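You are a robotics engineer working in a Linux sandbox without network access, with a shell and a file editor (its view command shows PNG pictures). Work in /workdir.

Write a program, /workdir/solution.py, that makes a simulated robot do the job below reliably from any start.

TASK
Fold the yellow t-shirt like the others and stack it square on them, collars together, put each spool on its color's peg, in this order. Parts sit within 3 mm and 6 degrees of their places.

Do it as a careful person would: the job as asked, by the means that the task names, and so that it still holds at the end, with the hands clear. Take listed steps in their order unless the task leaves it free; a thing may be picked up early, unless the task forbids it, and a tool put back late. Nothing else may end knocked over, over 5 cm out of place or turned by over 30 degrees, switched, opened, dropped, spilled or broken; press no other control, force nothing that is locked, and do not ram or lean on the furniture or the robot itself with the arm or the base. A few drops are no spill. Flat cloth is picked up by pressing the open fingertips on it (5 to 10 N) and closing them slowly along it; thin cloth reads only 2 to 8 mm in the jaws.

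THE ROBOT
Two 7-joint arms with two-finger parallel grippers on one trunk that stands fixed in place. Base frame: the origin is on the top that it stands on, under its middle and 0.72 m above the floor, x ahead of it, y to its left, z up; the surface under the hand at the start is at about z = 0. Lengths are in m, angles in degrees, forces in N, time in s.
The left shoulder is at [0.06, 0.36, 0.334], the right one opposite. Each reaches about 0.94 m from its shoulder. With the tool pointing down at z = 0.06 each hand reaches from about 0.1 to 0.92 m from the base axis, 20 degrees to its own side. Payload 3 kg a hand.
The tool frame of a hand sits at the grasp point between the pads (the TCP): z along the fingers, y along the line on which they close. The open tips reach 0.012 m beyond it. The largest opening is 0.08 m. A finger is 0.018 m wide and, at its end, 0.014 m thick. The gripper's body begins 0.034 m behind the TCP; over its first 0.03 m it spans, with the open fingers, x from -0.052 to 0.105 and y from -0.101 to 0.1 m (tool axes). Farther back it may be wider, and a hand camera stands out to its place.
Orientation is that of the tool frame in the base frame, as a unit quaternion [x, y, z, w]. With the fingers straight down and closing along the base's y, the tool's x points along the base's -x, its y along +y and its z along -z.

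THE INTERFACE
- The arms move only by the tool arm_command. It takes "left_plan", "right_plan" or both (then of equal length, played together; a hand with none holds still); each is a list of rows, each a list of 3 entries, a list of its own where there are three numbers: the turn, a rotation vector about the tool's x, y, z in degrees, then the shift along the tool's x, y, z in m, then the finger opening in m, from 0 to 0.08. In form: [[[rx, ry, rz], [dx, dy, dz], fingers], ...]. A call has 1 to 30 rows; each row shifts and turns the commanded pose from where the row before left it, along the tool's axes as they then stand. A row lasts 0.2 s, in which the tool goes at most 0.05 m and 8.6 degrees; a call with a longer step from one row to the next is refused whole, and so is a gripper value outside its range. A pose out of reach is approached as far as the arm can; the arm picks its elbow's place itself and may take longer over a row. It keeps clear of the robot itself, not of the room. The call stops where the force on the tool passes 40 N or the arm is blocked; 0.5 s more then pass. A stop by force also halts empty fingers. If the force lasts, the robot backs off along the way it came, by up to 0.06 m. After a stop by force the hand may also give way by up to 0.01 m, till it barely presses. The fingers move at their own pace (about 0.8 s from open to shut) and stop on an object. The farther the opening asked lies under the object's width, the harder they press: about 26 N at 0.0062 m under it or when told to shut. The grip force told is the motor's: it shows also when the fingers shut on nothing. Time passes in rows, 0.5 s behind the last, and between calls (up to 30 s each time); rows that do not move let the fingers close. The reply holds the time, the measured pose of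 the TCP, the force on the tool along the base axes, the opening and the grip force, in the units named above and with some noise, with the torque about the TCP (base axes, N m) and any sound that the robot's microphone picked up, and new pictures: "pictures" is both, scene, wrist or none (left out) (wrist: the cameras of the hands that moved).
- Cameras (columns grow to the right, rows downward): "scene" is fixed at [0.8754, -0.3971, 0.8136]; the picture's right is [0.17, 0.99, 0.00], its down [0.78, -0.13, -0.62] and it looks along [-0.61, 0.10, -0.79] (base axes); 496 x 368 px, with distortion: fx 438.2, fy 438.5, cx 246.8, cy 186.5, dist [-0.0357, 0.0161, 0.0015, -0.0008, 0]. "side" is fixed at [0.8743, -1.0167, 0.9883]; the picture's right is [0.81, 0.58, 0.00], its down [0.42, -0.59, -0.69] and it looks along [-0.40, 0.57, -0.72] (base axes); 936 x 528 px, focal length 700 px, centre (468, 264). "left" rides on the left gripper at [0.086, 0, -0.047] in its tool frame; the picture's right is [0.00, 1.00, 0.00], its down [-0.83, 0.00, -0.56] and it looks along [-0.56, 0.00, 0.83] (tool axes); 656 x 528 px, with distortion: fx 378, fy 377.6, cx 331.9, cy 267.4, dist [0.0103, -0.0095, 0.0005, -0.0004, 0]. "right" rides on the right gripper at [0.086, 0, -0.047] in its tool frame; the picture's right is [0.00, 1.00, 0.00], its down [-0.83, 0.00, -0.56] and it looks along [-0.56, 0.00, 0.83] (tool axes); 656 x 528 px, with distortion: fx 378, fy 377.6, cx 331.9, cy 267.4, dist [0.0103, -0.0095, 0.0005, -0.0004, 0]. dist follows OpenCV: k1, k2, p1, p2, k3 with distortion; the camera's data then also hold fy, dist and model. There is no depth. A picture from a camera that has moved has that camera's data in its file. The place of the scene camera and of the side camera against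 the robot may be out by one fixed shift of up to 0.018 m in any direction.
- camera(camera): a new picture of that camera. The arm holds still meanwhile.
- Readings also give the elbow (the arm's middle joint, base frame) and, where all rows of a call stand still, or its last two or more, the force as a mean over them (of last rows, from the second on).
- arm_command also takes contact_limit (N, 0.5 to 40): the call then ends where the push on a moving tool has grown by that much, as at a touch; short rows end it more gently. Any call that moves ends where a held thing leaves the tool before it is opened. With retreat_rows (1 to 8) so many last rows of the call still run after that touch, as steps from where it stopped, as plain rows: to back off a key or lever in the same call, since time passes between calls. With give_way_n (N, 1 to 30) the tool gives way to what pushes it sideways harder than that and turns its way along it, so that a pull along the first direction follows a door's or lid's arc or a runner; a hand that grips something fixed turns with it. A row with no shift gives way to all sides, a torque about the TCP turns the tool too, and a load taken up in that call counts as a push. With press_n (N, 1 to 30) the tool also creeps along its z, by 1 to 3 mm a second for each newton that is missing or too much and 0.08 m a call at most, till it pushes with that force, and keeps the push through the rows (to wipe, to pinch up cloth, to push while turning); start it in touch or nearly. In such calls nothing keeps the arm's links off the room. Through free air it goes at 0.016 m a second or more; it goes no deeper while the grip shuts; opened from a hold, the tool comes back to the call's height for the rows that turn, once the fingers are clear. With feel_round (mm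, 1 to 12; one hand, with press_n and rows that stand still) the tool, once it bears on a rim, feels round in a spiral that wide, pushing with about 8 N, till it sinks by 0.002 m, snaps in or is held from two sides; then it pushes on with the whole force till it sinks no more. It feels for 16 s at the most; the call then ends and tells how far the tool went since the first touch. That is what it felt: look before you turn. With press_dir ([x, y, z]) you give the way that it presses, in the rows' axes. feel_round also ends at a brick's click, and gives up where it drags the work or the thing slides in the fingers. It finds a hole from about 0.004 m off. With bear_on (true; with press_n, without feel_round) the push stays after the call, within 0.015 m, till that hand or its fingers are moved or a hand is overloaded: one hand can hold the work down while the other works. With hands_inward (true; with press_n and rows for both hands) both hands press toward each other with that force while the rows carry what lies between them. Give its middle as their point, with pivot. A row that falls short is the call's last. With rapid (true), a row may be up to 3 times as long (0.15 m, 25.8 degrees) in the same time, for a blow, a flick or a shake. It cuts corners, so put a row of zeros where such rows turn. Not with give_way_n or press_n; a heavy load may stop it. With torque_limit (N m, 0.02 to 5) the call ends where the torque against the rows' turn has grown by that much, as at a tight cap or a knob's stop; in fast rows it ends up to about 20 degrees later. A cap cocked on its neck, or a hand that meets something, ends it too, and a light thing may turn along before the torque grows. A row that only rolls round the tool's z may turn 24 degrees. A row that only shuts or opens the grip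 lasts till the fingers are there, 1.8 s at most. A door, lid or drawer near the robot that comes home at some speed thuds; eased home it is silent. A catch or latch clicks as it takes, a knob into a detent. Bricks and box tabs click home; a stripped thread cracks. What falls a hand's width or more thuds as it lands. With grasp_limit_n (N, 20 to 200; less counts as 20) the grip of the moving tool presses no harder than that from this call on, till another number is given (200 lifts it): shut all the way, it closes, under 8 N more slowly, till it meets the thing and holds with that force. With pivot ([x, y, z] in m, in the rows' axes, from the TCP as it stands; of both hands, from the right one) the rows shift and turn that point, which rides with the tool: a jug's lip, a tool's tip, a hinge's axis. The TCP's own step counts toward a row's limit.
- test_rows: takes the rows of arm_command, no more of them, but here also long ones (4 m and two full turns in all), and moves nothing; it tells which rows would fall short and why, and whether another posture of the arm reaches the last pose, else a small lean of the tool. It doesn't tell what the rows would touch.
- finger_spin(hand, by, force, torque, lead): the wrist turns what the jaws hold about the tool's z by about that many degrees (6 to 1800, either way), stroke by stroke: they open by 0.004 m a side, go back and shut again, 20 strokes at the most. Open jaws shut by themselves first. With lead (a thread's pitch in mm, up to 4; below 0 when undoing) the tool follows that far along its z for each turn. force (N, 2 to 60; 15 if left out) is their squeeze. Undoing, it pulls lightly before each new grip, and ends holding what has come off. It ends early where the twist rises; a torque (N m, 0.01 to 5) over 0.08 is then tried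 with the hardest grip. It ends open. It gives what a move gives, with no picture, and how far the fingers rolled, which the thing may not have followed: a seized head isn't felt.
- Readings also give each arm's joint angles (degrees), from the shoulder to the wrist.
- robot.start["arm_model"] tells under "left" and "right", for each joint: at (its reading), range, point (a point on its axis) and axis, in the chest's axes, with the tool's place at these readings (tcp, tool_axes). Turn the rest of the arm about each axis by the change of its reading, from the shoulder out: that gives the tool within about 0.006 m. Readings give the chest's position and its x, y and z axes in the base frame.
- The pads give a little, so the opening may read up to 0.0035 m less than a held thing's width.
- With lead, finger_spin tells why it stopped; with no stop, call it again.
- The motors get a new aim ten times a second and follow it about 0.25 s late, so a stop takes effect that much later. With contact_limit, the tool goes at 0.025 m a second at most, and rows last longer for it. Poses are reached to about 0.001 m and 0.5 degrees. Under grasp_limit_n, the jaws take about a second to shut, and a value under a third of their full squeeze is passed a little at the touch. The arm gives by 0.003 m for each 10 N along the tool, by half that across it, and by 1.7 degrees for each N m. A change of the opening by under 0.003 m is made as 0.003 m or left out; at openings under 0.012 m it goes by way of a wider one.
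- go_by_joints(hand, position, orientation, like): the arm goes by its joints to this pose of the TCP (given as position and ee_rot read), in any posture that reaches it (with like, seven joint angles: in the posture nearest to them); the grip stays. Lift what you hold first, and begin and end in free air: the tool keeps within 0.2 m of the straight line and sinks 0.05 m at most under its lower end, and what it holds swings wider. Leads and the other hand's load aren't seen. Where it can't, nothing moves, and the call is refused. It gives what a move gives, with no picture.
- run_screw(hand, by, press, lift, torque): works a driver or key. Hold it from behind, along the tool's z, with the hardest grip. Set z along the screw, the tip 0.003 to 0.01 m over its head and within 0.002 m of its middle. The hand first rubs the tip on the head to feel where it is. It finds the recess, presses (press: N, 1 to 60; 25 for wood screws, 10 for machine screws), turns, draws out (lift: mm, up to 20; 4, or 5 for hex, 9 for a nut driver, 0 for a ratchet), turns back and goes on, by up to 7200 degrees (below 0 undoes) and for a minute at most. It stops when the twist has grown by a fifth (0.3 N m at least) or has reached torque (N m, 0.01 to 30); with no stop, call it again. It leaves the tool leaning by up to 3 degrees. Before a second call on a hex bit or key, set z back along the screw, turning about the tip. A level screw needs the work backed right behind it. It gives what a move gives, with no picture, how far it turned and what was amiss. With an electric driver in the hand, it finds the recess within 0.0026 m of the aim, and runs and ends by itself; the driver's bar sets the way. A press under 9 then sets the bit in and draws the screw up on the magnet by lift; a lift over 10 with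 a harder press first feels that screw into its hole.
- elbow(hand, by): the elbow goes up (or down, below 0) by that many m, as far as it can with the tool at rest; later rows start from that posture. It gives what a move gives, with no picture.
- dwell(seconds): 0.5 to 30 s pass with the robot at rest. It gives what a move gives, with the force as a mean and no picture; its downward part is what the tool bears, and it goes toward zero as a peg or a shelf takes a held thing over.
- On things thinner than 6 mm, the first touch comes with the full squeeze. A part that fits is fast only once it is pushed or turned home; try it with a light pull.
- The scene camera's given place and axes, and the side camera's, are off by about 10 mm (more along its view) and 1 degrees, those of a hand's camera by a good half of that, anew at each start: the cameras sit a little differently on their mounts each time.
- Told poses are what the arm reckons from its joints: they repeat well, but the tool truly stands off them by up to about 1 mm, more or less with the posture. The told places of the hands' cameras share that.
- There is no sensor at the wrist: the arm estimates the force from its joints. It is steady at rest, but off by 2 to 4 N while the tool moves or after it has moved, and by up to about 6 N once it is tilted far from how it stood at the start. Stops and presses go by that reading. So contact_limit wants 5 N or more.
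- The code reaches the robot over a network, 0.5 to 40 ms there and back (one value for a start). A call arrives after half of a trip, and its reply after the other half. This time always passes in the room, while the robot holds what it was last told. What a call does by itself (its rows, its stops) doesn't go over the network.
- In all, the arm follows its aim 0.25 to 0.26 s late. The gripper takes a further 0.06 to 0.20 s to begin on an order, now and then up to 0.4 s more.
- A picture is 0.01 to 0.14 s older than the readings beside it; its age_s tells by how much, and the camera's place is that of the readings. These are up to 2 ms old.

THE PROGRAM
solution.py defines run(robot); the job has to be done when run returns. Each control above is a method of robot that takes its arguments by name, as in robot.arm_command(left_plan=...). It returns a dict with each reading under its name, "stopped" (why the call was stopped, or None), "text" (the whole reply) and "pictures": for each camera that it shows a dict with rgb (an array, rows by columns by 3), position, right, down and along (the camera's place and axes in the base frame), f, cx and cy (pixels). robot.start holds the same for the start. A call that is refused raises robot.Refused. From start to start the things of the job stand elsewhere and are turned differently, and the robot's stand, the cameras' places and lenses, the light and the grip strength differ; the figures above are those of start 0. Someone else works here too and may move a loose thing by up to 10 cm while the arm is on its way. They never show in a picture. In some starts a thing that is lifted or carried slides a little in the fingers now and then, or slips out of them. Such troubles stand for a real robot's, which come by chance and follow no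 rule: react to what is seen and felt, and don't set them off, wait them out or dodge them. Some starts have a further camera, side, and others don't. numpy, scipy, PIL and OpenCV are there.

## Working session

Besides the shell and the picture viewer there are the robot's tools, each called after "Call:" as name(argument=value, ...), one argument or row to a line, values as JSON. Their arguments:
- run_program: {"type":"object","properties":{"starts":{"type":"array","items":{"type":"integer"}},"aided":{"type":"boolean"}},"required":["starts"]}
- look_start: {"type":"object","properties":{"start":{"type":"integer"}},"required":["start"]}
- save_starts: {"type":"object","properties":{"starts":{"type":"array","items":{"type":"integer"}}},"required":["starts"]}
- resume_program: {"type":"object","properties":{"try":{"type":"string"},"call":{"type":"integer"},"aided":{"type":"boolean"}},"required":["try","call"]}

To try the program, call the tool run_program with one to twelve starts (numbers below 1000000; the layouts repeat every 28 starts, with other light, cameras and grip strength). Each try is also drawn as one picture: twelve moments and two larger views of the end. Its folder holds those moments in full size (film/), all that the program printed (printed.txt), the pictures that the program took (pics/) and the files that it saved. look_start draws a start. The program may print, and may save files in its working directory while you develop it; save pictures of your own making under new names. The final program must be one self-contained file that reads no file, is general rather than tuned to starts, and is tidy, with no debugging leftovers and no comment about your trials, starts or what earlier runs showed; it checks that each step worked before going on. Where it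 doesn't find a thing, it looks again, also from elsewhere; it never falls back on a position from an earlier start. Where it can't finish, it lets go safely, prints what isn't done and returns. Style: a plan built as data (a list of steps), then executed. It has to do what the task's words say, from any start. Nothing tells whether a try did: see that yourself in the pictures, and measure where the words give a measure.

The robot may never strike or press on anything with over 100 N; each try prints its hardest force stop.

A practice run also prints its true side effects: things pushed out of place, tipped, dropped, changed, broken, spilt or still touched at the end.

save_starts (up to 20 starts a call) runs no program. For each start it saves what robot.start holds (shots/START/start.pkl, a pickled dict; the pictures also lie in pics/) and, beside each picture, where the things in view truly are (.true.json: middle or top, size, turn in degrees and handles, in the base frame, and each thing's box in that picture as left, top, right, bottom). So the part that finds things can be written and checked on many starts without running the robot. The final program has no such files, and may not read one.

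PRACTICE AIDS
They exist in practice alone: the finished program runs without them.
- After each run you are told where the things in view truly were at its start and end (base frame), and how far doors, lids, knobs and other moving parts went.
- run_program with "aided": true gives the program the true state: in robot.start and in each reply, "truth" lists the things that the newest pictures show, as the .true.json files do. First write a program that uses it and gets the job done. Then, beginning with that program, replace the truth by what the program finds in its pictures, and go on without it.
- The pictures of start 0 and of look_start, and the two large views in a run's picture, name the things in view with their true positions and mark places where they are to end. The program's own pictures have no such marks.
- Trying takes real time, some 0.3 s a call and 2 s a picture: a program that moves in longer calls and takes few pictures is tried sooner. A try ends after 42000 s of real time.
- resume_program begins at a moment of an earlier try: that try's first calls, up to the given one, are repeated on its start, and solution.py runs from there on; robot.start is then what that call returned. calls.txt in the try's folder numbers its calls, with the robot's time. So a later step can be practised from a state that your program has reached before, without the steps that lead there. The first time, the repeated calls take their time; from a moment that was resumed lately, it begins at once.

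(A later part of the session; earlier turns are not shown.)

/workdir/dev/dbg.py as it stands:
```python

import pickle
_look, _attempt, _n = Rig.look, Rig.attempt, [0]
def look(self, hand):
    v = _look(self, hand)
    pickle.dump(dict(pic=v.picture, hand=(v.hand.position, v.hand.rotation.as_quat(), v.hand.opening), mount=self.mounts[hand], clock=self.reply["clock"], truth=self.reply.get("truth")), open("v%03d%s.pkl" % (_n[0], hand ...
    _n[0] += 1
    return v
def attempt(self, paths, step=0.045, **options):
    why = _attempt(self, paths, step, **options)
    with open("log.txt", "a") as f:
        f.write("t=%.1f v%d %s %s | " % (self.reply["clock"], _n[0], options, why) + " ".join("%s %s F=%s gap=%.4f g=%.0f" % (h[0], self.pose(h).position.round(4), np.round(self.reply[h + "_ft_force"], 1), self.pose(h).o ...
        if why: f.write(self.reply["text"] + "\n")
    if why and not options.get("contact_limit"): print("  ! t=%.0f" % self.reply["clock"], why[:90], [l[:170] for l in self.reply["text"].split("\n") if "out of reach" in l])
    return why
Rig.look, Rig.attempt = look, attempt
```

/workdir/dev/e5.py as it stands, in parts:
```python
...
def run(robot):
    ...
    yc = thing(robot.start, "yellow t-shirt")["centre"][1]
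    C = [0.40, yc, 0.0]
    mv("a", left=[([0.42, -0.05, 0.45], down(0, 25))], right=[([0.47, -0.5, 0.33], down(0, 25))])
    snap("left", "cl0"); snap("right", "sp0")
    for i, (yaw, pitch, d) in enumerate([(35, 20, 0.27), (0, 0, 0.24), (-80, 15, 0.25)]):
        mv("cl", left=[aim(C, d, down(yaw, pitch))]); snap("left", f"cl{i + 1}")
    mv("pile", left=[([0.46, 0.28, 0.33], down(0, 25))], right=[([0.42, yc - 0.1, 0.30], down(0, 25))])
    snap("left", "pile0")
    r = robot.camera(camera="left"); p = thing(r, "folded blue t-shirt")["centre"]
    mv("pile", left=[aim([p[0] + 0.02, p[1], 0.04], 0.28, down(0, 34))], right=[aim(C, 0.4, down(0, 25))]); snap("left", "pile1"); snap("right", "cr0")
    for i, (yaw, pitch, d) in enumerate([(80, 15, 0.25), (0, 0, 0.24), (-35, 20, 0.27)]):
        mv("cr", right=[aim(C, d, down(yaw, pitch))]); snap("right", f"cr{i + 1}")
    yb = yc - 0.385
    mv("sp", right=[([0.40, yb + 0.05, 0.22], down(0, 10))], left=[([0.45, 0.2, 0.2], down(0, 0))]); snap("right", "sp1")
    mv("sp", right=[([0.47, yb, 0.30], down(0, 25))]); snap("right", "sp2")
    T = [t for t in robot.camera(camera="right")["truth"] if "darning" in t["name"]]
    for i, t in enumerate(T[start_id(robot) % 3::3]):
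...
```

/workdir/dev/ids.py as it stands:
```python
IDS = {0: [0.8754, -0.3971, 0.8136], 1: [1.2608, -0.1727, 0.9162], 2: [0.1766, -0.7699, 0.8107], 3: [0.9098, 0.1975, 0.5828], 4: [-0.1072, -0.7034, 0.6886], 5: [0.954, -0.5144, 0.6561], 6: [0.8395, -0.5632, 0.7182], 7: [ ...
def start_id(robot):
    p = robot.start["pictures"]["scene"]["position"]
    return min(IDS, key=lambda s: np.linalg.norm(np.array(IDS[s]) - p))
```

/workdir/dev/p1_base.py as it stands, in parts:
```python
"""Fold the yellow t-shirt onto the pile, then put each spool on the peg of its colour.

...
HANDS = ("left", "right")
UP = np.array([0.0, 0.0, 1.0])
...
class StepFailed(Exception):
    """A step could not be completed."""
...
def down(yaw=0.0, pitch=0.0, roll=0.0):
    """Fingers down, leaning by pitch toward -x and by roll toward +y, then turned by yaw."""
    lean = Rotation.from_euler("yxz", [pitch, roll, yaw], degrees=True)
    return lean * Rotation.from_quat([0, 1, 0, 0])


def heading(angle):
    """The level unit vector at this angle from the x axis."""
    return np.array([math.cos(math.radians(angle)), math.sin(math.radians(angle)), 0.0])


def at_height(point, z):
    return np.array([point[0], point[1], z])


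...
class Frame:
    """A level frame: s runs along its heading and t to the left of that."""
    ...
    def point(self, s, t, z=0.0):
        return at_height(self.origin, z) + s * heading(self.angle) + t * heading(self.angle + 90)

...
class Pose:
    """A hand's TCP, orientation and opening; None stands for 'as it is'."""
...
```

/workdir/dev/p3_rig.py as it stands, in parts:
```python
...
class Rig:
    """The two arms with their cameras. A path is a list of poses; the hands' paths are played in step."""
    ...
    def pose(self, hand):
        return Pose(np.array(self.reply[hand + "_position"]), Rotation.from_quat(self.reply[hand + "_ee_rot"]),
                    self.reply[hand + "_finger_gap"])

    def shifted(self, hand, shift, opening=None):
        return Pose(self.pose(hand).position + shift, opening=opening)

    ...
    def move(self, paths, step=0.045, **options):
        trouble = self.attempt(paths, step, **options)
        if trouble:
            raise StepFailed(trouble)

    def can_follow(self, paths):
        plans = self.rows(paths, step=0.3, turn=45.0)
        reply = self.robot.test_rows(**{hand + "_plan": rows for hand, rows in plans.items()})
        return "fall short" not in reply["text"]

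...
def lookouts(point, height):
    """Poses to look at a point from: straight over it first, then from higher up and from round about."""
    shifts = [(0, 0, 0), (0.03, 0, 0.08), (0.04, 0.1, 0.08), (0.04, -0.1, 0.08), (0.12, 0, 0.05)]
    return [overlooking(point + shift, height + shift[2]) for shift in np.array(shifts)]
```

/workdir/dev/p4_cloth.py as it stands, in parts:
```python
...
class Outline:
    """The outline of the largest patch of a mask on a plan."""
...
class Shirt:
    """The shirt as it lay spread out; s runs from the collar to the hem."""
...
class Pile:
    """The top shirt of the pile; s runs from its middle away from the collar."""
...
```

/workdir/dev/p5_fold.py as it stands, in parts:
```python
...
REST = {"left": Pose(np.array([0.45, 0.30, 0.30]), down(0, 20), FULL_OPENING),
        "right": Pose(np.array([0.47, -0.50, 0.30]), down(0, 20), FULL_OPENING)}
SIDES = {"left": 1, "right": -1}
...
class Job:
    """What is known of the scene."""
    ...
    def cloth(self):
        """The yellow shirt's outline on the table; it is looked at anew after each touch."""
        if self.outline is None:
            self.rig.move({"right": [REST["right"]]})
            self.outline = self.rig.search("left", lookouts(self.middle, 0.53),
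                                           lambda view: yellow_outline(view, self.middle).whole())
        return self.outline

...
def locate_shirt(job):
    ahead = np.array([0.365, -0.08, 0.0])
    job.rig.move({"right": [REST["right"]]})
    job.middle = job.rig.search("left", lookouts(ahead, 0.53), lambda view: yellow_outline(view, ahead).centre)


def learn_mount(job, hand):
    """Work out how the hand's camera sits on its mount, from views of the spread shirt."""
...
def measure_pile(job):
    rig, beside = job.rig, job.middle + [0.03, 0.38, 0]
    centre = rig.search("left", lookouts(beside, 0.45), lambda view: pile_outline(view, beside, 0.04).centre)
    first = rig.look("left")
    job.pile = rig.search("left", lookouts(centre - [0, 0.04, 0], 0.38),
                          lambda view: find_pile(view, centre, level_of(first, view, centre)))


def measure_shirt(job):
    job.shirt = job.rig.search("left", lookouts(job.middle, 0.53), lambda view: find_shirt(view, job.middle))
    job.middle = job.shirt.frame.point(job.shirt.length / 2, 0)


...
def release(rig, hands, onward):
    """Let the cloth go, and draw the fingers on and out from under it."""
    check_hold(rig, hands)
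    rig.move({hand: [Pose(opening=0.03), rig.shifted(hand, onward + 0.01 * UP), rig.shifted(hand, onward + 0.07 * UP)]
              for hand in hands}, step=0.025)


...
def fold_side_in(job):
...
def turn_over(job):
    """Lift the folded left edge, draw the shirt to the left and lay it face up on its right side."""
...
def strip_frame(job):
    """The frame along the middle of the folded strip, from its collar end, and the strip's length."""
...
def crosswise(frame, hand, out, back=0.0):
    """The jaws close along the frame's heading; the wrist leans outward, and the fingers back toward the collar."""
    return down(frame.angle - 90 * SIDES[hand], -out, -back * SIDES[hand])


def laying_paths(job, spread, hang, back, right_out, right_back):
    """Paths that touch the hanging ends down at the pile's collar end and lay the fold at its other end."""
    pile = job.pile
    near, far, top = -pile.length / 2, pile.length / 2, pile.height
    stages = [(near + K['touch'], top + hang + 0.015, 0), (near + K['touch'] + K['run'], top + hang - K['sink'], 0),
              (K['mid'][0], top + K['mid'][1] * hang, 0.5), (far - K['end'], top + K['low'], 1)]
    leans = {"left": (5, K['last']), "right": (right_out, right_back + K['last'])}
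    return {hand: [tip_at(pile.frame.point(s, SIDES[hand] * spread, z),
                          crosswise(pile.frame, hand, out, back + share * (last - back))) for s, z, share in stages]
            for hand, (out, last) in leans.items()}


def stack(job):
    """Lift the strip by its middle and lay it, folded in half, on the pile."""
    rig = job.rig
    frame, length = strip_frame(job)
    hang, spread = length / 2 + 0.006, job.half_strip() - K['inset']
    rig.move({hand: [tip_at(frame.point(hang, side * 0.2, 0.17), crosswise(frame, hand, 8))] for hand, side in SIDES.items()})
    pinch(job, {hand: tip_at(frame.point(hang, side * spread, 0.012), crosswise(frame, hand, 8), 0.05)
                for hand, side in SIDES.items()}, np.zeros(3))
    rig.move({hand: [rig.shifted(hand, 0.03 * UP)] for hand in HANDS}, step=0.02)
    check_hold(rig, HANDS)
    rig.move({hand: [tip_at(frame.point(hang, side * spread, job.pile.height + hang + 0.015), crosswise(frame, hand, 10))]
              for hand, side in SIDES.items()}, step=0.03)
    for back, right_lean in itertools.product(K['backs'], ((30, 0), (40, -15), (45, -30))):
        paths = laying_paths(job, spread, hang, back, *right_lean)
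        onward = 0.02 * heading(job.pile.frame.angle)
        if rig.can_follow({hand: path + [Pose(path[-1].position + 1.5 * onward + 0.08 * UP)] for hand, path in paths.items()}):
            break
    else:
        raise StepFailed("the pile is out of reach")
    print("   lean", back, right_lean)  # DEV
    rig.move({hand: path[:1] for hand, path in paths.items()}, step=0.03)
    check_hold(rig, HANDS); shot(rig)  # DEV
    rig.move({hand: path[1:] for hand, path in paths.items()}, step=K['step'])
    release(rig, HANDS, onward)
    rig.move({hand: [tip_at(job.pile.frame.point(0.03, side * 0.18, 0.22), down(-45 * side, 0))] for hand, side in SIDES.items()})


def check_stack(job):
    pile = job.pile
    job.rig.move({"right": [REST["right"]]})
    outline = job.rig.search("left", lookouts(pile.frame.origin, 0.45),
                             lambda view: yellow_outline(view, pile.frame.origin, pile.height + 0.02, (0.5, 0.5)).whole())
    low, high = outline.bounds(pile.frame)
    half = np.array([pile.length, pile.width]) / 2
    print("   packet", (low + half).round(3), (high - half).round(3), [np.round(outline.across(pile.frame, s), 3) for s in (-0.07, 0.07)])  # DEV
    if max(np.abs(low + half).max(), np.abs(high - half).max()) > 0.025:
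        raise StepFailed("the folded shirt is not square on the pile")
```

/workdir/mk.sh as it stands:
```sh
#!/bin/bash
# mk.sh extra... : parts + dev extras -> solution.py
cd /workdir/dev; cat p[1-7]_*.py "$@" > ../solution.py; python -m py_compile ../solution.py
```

```bash
cd /workdir
python - <<'E'
import re
s=open('dev/p5_fold.py').read()
a=s.index('def laying_paths'); b=s.index('def check_stack')
s=s[:a]+'''def laying_paths(job, spread, hang, back, right_out, right_back):
    """Paths that touch the hanging ends down at the pile's collar end and lay the fold at its other end."""
    pile = job.pile
    near, far, top = -pile.length / 2, pile.length / 2, pile.height
    stages = [(near - K['drag'], top + hang + 0.015, 0), (near - K['drag'] + 0.005, top + hang - 0.025, 0),
              (-0.005 - K['drag'], top + 0.55 * hang, 0.5), (far - 0.02 - K['drag'], top + 0.03, 1), (far - 0.02, top + 0.025, 1)]
    leans = {"left": (K['lean1'], 0), "right": (right_out, right_back)}
    return {hand: [tip_at(pile.frame.point(s, SIDES[hand] * spread, z),
                          crosswise(pile.frame, hand, out, back + share * (last - back))) for s, z, share in stages]
            for hand, (out, last) in leans.items()}


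def stack(job):
    """Lift the strip by its middle and lay it, folded in half, on the pile."""
    rig = job.rig
    frame, length = strip_frame(job)
    hang = length / 2 + 0.006
    spread = np.ptp(job.cloth().across(frame, hang + 0.03)) / 2 - K['inset']
    rig.move({hand: [tip_at(frame.point(hang, side * 0.2, 0.17), crosswise(frame, hand, K['lean0']))] for hand, side in SIDES.items()})
    pinch(job, {hand: tip_at(frame.point(hang, side * spread, 0.016), crosswise(frame, hand, K['lean0']), 0.05)
                for hand, side in SIDES.items()}, np.zeros(3))
    rig.move({hand: [rig.shifted(hand, 0.03 * UP)] for hand in HANDS}, step=0.02)
    check_hold(rig, HANDS)
    print("   gaps", [round(rig.pose(h).opening, 4) for h in HANDS], "spread", round(spread, 3))  # DEV
    rise = [(0.3, 0.5 * hang), (0.9, 0.9 * hang), (1.0, job.pile.height + hang + 0.015)]
    rig.move({hand: [tip_at(frame.point(hang - share * K['peel'], side * spread, z), crosswise(frame, hand, K['lean1'], 20 * share))
                     for share, z in rise] for hand, side in SIDES.items()}, step=0.03)
    shot(rig)  # DEV
    for back, right_lean in itertools.product(K['backs'], ((K['lean1'], 0), (K['lean1'], -20), (40, -15), (45, -30))):
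        paths = laying_paths(job, spread, hang, back, *right_lean)
        onward = 0.02 * heading(job.pile.frame.angle)
        if rig.can_follow({hand: path + [Pose(path[-1].position + 1.5 * onward + 0.08 * UP)] for hand, path in paths.items()}):
            break
    else:
        raise StepFailed("the pile is out of reach")
    print("   lean", back, right_lean)  # DEV
    rig.move({hand: path[:1] + [Pose()] * 3 for hand, path in paths.items()}, step=0.03)
    check_hold(rig, HANDS); shot(rig)  # DEV
    rig.move({hand: path[1:] for hand, path in paths.items()}, step=0.025)
    release(rig, HANDS, onward)
    rig.move({hand: [tip_at(job.pile.frame.point(0.03, side * 0.18, 0.22), down(-45 * side, 0))] for hand, side in SIDES.items()})


'''+s[b:]
open('dev/p5_fold.py','w').write(s)
E
cat > dev/e8.py <<'E'
K = dict(half=0.0, inset=0.055, lean0=30, lean1=30, peel=0.10, drag=0.0, backs=(20, 35, 50, 0))
A, B, C, D = {}, dict(inset=0.045, lean0=25), dict(inset=0.04, lean0=14, lean1=35), dict(peel=0.0, drag=0.04)
VAR = {2: A, 8: A, 11: A, 0: B, 5: B, 9: B, 1: C, 4: C, 13: C, 3: D, 18: D, 25: D}
_s = [0]
def shot(rig):
    _s[0] += 1
    for cam in ("side", "scene"):
        cv2.imwrite("%s%d.png" % (cam, _s[0]), rig.robot.camera(camera=cam)["pictures"][cam]["rgb"][..., ::-1])
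def second(rig):
    rig.attempt({"left": [rig.shifted("left", np.array([0.0, 0.09 if rig.pose("left").position[1] < 0.1 else -0.09, -0.02]))]}); rig.look("left")
def run(robot):
    K.update(VAR[start_id(robot)])
    job = Job(Rig(robot))
    locate_shirt(job); learn_mount(job, "left"); measure_pile(job); measure_shirt(job)
    try:
        fold_side_in(job)
        turn_over(job)
        o = job.cloth(); f, L = strip_frame(job)
        print("   strip", round(f.angle, 1), *[np.round(o.across(f, s), 3) for s in (0.05, 0.112, 0.41)])
        stack(job); check_stack(job)
    except StepFailed as e:
        print(e)
    second(job.rig)
E
cat > dev/dry2.py <<'E'

_tip = tip_at
def tip_at(point, rotation, opening=None): return _tip(at_height(point, max(point[2], 0.03)), rotation, opening)
def check_hold(rig, hands): pass
def shot(rig): pass
def pinch(job, holds, slide):
    job.rig.move({hand: [replace(hold, position=hold.position + 0.07 * UP), hold] for hand, hold in holds.items()})
    print("   off", [np.round(job.rig.pose(h).position - holds[h].position, 3) for h in holds])
    job.rig.move({hand: [job.rig.shifted(hand, slide, 0.0)] for hand in holds})
class Fake:
    def __init__(s, frame, pts):
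        pts = np.array(pts + pts[:1]); k = np.linspace(0, len(pts) - 1, 6000)
        st = np.column_stack([np.interp(k, np.arange(len(pts)), pts[:, i]) for i in (0, 1)])
        s.edge = frame.point(st[:, :1], st[:, 1:])
    bounds, across = Outline.bounds, Outline.across
def run(robot):
    K.update(VAR[start_id(robot)])
    job = Job(Rig(robot)); rig = job.rig
    T = {t["name"]: t for t in robot.start["truth"]}
    b, y = T["folded blue t-shirt"], T["yellow t-shirt"]
    job.pile = Pile(Frame(np.array(b["centre"]), b["yaw"] - 90), 0.217, 0.179, 0.045)
    f = Frame(np.array([0.14, y["centre"][1], 0]), 0)
    job.shirt = Shirt(f, 0.448, 0.165, 0.112, 0.258); job.middle = f.point(0.224, 0)
    rig.move({"right": [REST["right"]]}); rig.move({"left": lookouts(job.middle, 0.53)[:1]})
    job.outline = Fake(f, [(0, 0.13), (0.448, 0.13), (0.448, -0.05), (0, -0.05)])
    try: stack(job)
    except StepFailed as e: print(e)
E
./mk.sh dbg.py ids.py e8.py dry2.py
```

```text
(no output)
```

Call:
run_program(
  starts=[2,11,5,1,13,4],
  aided=true,
)

```text
start 2: the program ran to its end; ended at 26 s after 12 calls; force stops 0; side effects: none; picture: runs/012_start2/film.png
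truly, at the start (base frame, m): yellow t-shirt middle [0.356, -0.105, 0.002], its own corners (two of the hem, then the upper outer ends) [[0.587, 0.062, 0.002], [0.588, -0.271, 0.002], [0.241, -0.357, 0.003], [0.241, 0.147, 0.003]], the middle of its top edge [0.153, -0.105, 0.002], 100% lying open; red darning spool middle [0.378, -0.332, 0.022], turned 78.0 degrees; green darning spool middle [0.38, -0.545, 0.022], turned -74.0 degrees; white darning spool middle [0.469, -0.354, 0.022], turned 131.0 degrees; blue darning spool middle [0.448, -0.455, 0.022], turned 10.0 degrees; orange darning spool middle [0.409, -0.394, 0.022], turned -118.0 degrees; purple darning spool middle [0.421, -0.599, 0.022], turned -20.0 degrees; spool peg board middle [0.28, -0.49, 0.029], turned 90.0 degrees; folded blue t-shirt middle [0.431, 0.284, 0.031], turned 113.0 degrees
truly, at the end (base frame, m): yellow t-shirt middle [0.356, -0.105, 0.002], its own corners (two of the hem, then the upper outer ends) [[0.587, 0.062, 0.002], [0.588, -0.271, 0.002], [0.241, -0.357, 0.003], [0.241, 0.147, 0.003]], the middle of its top edge [0.153, -0.105, 0.002], 100% lying open; red darning spool middle [0.378, -0.332, 0.022], turned 78.0 degrees; green darning spool middle [0.38, -0.545, 0.022], turned -74.0 degrees; white darning spool middle [0.469, -0.354, 0.022], turned 131.0 degrees; blue darning spool middle [0.448, -0.455, 0.022], turned 10.0 degrees; orange darning spool middle [0.409, -0.394, 0.022], turned -118.0 degrees; purple darning spool middle [0.421, -0.599, 0.022], turned -20.0 degrees; folded blue t-shirt middle [0.431, 0.284, 0.031], turned 113.0 degrees; folded green t-shirt middle [0.429, 0.292, 0.01], turned 110.0 degrees
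   off [array([-0.   ,  0.001, -0.   ]), array([-0.   ,  0.   ,  0.001])]
   gaps [0.0, 0.0] spread 0.035
   lean 20 (30, 0)

start 11: the program crashed; ended at 0 s after 0 calls; force stops 0; side effects: none; picture: runs/012_start11/film.png
truly, at the start (base frame, m): yellow t-shirt middle [0.356, -0.055, 0.002], its own corners (two of the hem, then the upper outer ends) [[0.587, 0.112, 0.002], [0.588, -0.221, 0.002], [0.241, -0.307, 0.003], [0.241, 0.197, 0.003]], the middle of its top edge [0.153, -0.055, 0.002], 100% lying open; red darning spool middle [0.533, -0.512, 0.022], turned 157.0 degrees; green darning spool middle [0.453, -0.437, 0.022], turned -174.0 degrees; white darning spool middle [0.396, -0.436, 0.022], turned -58.0 degrees; blue darning spool middle [0.542, -0.345, 0.022], turned -69.0 degrees; orange darning spool middle [0.506, -0.435, 0.022], turned 170.0 degrees; purple darning spool middle [0.348, -0.568, 0.022], turned 56.0 degrees; spool peg board middle [0.28, -0.44, 0.029], turned 90.0 degrees
truly, at the end (base frame, m): yellow t-shirt middle [0.356, -0.055, 0.002], its own corners (two of the hem, then the upper outer ends) [[0.587, 0.112, 0.002], [0.588, -0.221, 0.002], [0.241, -0.307, 0.003], [0.241, 0.197, 0.003]], the middle of its top edge [0.153, -0.055, 0.002], 100% lying open; red darning spool middle [0.533, -0.512, 0.022], turned 157.0 degrees; green darning spool middle [0.453, -0.437, 0.022], turned -174.0 degrees; white darning spool middle [0.396, -0.436, 0.022], turned -58.0 degrees; blue darning spool middle [0.542, -0.345, 0.022], turned -69.0 degrees; orange darning spool middle [0.506, -0.435, 0.022], turned 170.0 degrees; purple darning spool middle [0.348, -0.568, 0.022], turned 56.0 degrees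; spool peg board middle [0.28, -0.44, 0.029], turned 90.0 degrees
Traceback (most recent call last):
  File "solution.py", line 742, in run
    b, y = T["folded blue t-shirt"], T["yellow t-shirt"]
           ~^^^^^^^^^^^^^^^^^^^^^^^
KeyError: 'folded blue t-shirt'

start 5: the program ran to its end; ended at 25 s after 12 calls; force stops 0; side effects: none; picture: runs/012_start5/film.png
truly, at the start (base frame, m): yellow t-shirt middle [0.356, -0.055, 0.002], its own corners (two of the hem, then the upper outer ends) [[0.587, 0.112, 0.002], [0.588, -0.221, 0.002], [0.241, -0.307, 0.003], [0.241, 0.197, 0.003]], the middle of its top edge [0.153, -0.055, 0.002], 100% lying open; red darning spool middle [0.582, -0.36, 0.022], turned -160.0 degrees; green darning spool middle [0.494, -0.487, 0.022], turned -3.0 degrees; white darning spool middle [0.466, -0.373, 0.022], turned -101.0 degrees; blue darning spool middle [0.398, -0.324, 0.022], turned 62.0 degrees; orange darning spool middle [0.425, -0.447, 0.022], turned -74.0 degrees; purple darning spool middle [0.559, -0.502, 0.022], turned -155.0 degrees; spool peg board middle [0.28, -0.44, 0.029], turned 90.0 degrees; folded blue t-shirt middle [0.467, 0.276, 0.031], turned 90.0 degrees
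truly, at the end (base frame, m): yellow t-shirt middle [0.356, -0.055, 0.002], its own corners (two of the hem, then the upper outer ends) [[0.587, 0.112, 0.002], [0.588, -0.221, 0.002], [0.241, -0.307, 0.003], [0.241, 0.197, 0.003]], the middle of its top edge [0.153, -0.055, 0.002], 100% lying open; red darning spool middle [0.582, -0.36, 0.022], turned -160.0 degrees; green darning spool middle [0.494, -0.487, 0.022], turned -3.0 degrees; white darning spool middle [0.466, -0.373, 0.022], turned -101.0 degrees; blue darning spool middle [0.398, -0.324, 0.022], turned 62.0 degrees; orange darning spool middle [0.425, -0.447, 0.022], turned -74.0 degrees; purple darning spool middle [0.559, -0.502, 0.022], turned -155.0 degrees; folded blue t-shirt middle [0.467, 0.276, 0.031], turned 90.0 degrees; folded green t-shirt middle [0.468, 0.285, 0.01], turned 87.0 degrees
   off [array([-0.   , -0.001, -0.   ]), array([-0.001,  0.   , -0.   ])]
   gaps [0.0, 0.0] spread 0.045
   lean 20 (30, 0)

start 1: the program crashed; ended at 0 s after 0 calls; force stops 0; side effects: none; picture: runs/012_start1/film.png
truly, at the start (base frame, m): yellow t-shirt middle [0.356, -0.055, 0.002], its own corners (two of the hem, then the upper outer ends) [[0.587, 0.112, 0.002], [0.588, -0.221, 0.002], [0.241, -0.307, 0.003], [0.241, 0.197, 0.003]], the middle of its top edge [0.153, -0.055, 0.002], 100% lying open; red darning spool middle [0.383, -0.364, 0.022], turned 115.0 degrees; green darning spool middle [0.455, -0.48, 0.022], turned -65.0 degrees; white darning spool middle [0.54, -0.314, 0.022], turned -90.0 degrees; blue darning spool middle [0.477, -0.255, 0.022], turned 69.0 degrees; orange darning spool middle [0.529, -0.548, 0.022], turned -21.0 degrees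; purple darning spool middle [0.566, -0.41, 0.022], turned -144.0 degrees; spool peg board middle [0.28, -0.44, 0.029], turned 90.0 degrees
truly, at the end (base frame, m): yellow t-shirt middle [0.356, -0.055, 0.002], its own corners (two of the hem, then the upper outer ends) [[0.587, 0.112, 0.002], [0.588, -0.221, 0.002], [0.241, -0.307, 0.003], [0.241, 0.197, 0.003]], the middle of its top edge [0.153, -0.055, 0.002], 100% lying open; red darning spool middle [0.383, -0.364, 0.022], turned 115.0 degrees; green darning spool middle [0.455, -0.48, 0.022], turned -65.0 degrees; white darning spool middle [0.54, -0.314, 0.022], turned -90.0 degrees; blue darning spool middle [0.477, -0.255, 0.022], turned 69.0 degrees; orange darning spool middle [0.529, -0.548, 0.022], turned -21.0 degrees; purple darning spool middle [0.566, -0.41, 0.022], turned -144.0 degrees; spool peg board middle [0.28, -0.44, 0.029], turned 90.0 degrees
Traceback (most recent call last):
  File "solution.py", line 742, in run
    b, y = T["folded blue t-shirt"], T["yellow t-shirt"]
           ~^^^^^^^^^^^^^^^^^^^^^^^
KeyError: 'folded blue t-shirt'

start 13: the program crashed; ended at 0 s after 0 calls; force stops 0; side effects: none; picture: runs/012_start13/film.png
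truly, at the start (base frame, m): yellow t-shirt middle [0.356, -0.155, 0.002], its own corners (two of the hem, then the upper outer ends) [[0.587, 0.012, 0.002], [0.588, -0.321, 0.002], [0.241, -0.407, 0.003], [0.241, 0.097, 0.003]], the middle of its top edge [0.153, -0.155, 0.002], 100% lying open; red darning spool middle [0.498, -0.409, 0.022], turned 47.0 degrees; green darning spool middle [0.382, -0.528, 0.022], turned 101.0 degrees; white darning spool middle [0.49, -0.603, 0.022], turned -109.0 degrees; blue darning spool middle [0.436, -0.626, 0.022], turned 173.0 degrees; orange darning spool middle [0.563, -0.408, 0.022], turned -101.0 degrees; purple darning spool middle [0.361, -0.408, 0.022], turned 109.0 degrees; spool peg board middle [0.28, -0.54, 0.029], turned 90.0 degrees
truly, at the end (base frame, m): yellow t-shirt middle [0.356, -0.155, 0.002], its own corners (two of the hem, then the upper outer ends) [[0.587, 0.012, 0.002], [0.588, -0.321, 0.002], [0.241, -0.407, 0.003], [0.241, 0.097, 0.003]], the middle of its top edge [0.153, -0.155, 0.002], 100% lying open; red darning spool middle [0.498, -0.409, 0.022], turned 47.0 degrees; green darning spool middle [0.382, -0.528, 0.022], turned 101.0 degrees; white darning spool middle [0.49, -0.603, 0.022], turned -109.0 degrees; blue darning spool middle [0.436, -0.626, 0.022], turned 173.0 degrees; orange darning spool middle [0.563, -0.408, 0.022], turned -101.0 degrees; purple darning spool middle [0.361, -0.408, 0.022], turned 109.0 degrees; spool peg board middle [0.28, -0.54, 0.029], turned 90.0 degrees
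Traceback (most recent call last):
  File "solution.py", line 742, in run
    b, y = T["folded blue t-shirt"], T["yellow t-shirt"]
           ~^^^^^^^^^^^^^^^^^^^^^^^
KeyError: 'folded blue t-shirt'

start 4: the program crashed; ended at 0 s after 0 calls; force stops 0; side effects: none; picture: runs/012_start4/film.png
truly, at the start (base frame, m): yellow t-shirt middle [0.356, -0.055, 0.002], its own corners (two of the hem, then the upper outer ends) [[0.587, 0.112, 0.002], [0.588, -0.221, 0.002], [0.241, -0.307, 0.003], [0.241, 0.197, 0.003]], the middle of its top edge [0.153, -0.055, 0.002], 100% lying open; red darning spool middle [0.297, -0.572, 0.022], turned -10.0 degrees; green darning spool middle [0.414, -0.278, 0.022], turned -115.0 degrees; white darning spool middle [0.458, -0.509, 0.022], turned -118.0 degrees; blue darning spool middle [0.414, -0.39, 0.022], turned -59.0 degrees; orange darning spool middle [0.388, -0.496, 0.022], turned -176.0 degrees; purple darning spool middle [0.583, -0.278, 0.022], turned -47.0 degrees; spool peg board middle [0.28, -0.44, 0.029], turned 90.0 degrees
truly, at the end (base frame, m): yellow t-shirt middle [0.356, -0.055, 0.002], its own corners (two of the hem, then the upper outer ends) [[0.587, 0.112, 0.002], [0.588, -0.221, 0.002], [0.241, -0.307, 0.003], [0.241, 0.197, 0.003]], the middle of its top edge [0.153, -0.055, 0.002], 100% lying open; red darning spool middle [0.297, -0.572, 0.022], turned -10.0 degrees; green darning spool middle [0.414, -0.278, 0.022], turned -115.0 degrees; white darning spool middle [0.458, -0.509, 0.022], turned -118.0 degrees; blue darning spool middle [0.414, -0.39, 0.022], turned -59.0 degrees; orange darning spool middle [0.388, -0.496, 0.022], turned -176.0 degrees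; purple darning spool middle [0.583, -0.278, 0.022], turned -47.0 degrees; spool peg board middle [0.28, -0.44, 0.029], turned 90.0 degrees
Traceback (most recent call last):
  File "solution.py", line 742, in run
    b, y = T["folded blue t-shirt"], T["yellow t-shirt"]
           ~^^^^^^^^^^^^^^^^^^^^^^^
KeyError: 'folded blue t-shirt'
```

```bash
cd /workdir; python - <<'E'
s=open('dev/p5_fold.py').read()
s=s.replace('''    pinch(job, {hand: tip_at(frame.point(hang, side * spread, 0.016)''','''    while not rig.can_follow({hand: [tip_at(frame.point(hang, side * spread, 0.01), crosswise(frame, hand, K['lean0']), 0.05)] for hand, side in SIDES.items()}) and K['lean0'] < 40:  # DEV
        K['lean0'] += 3; print("   lean0", K['lean0'])  # DEV
    pinch(job, {hand: tip_at(frame.point(hang, side * spread, 0.016)''')
open('dev/p5_fold.py','w').write(s)
E
./mk.sh dbg.py ids.py e8.py
```

```text
(no output)
```

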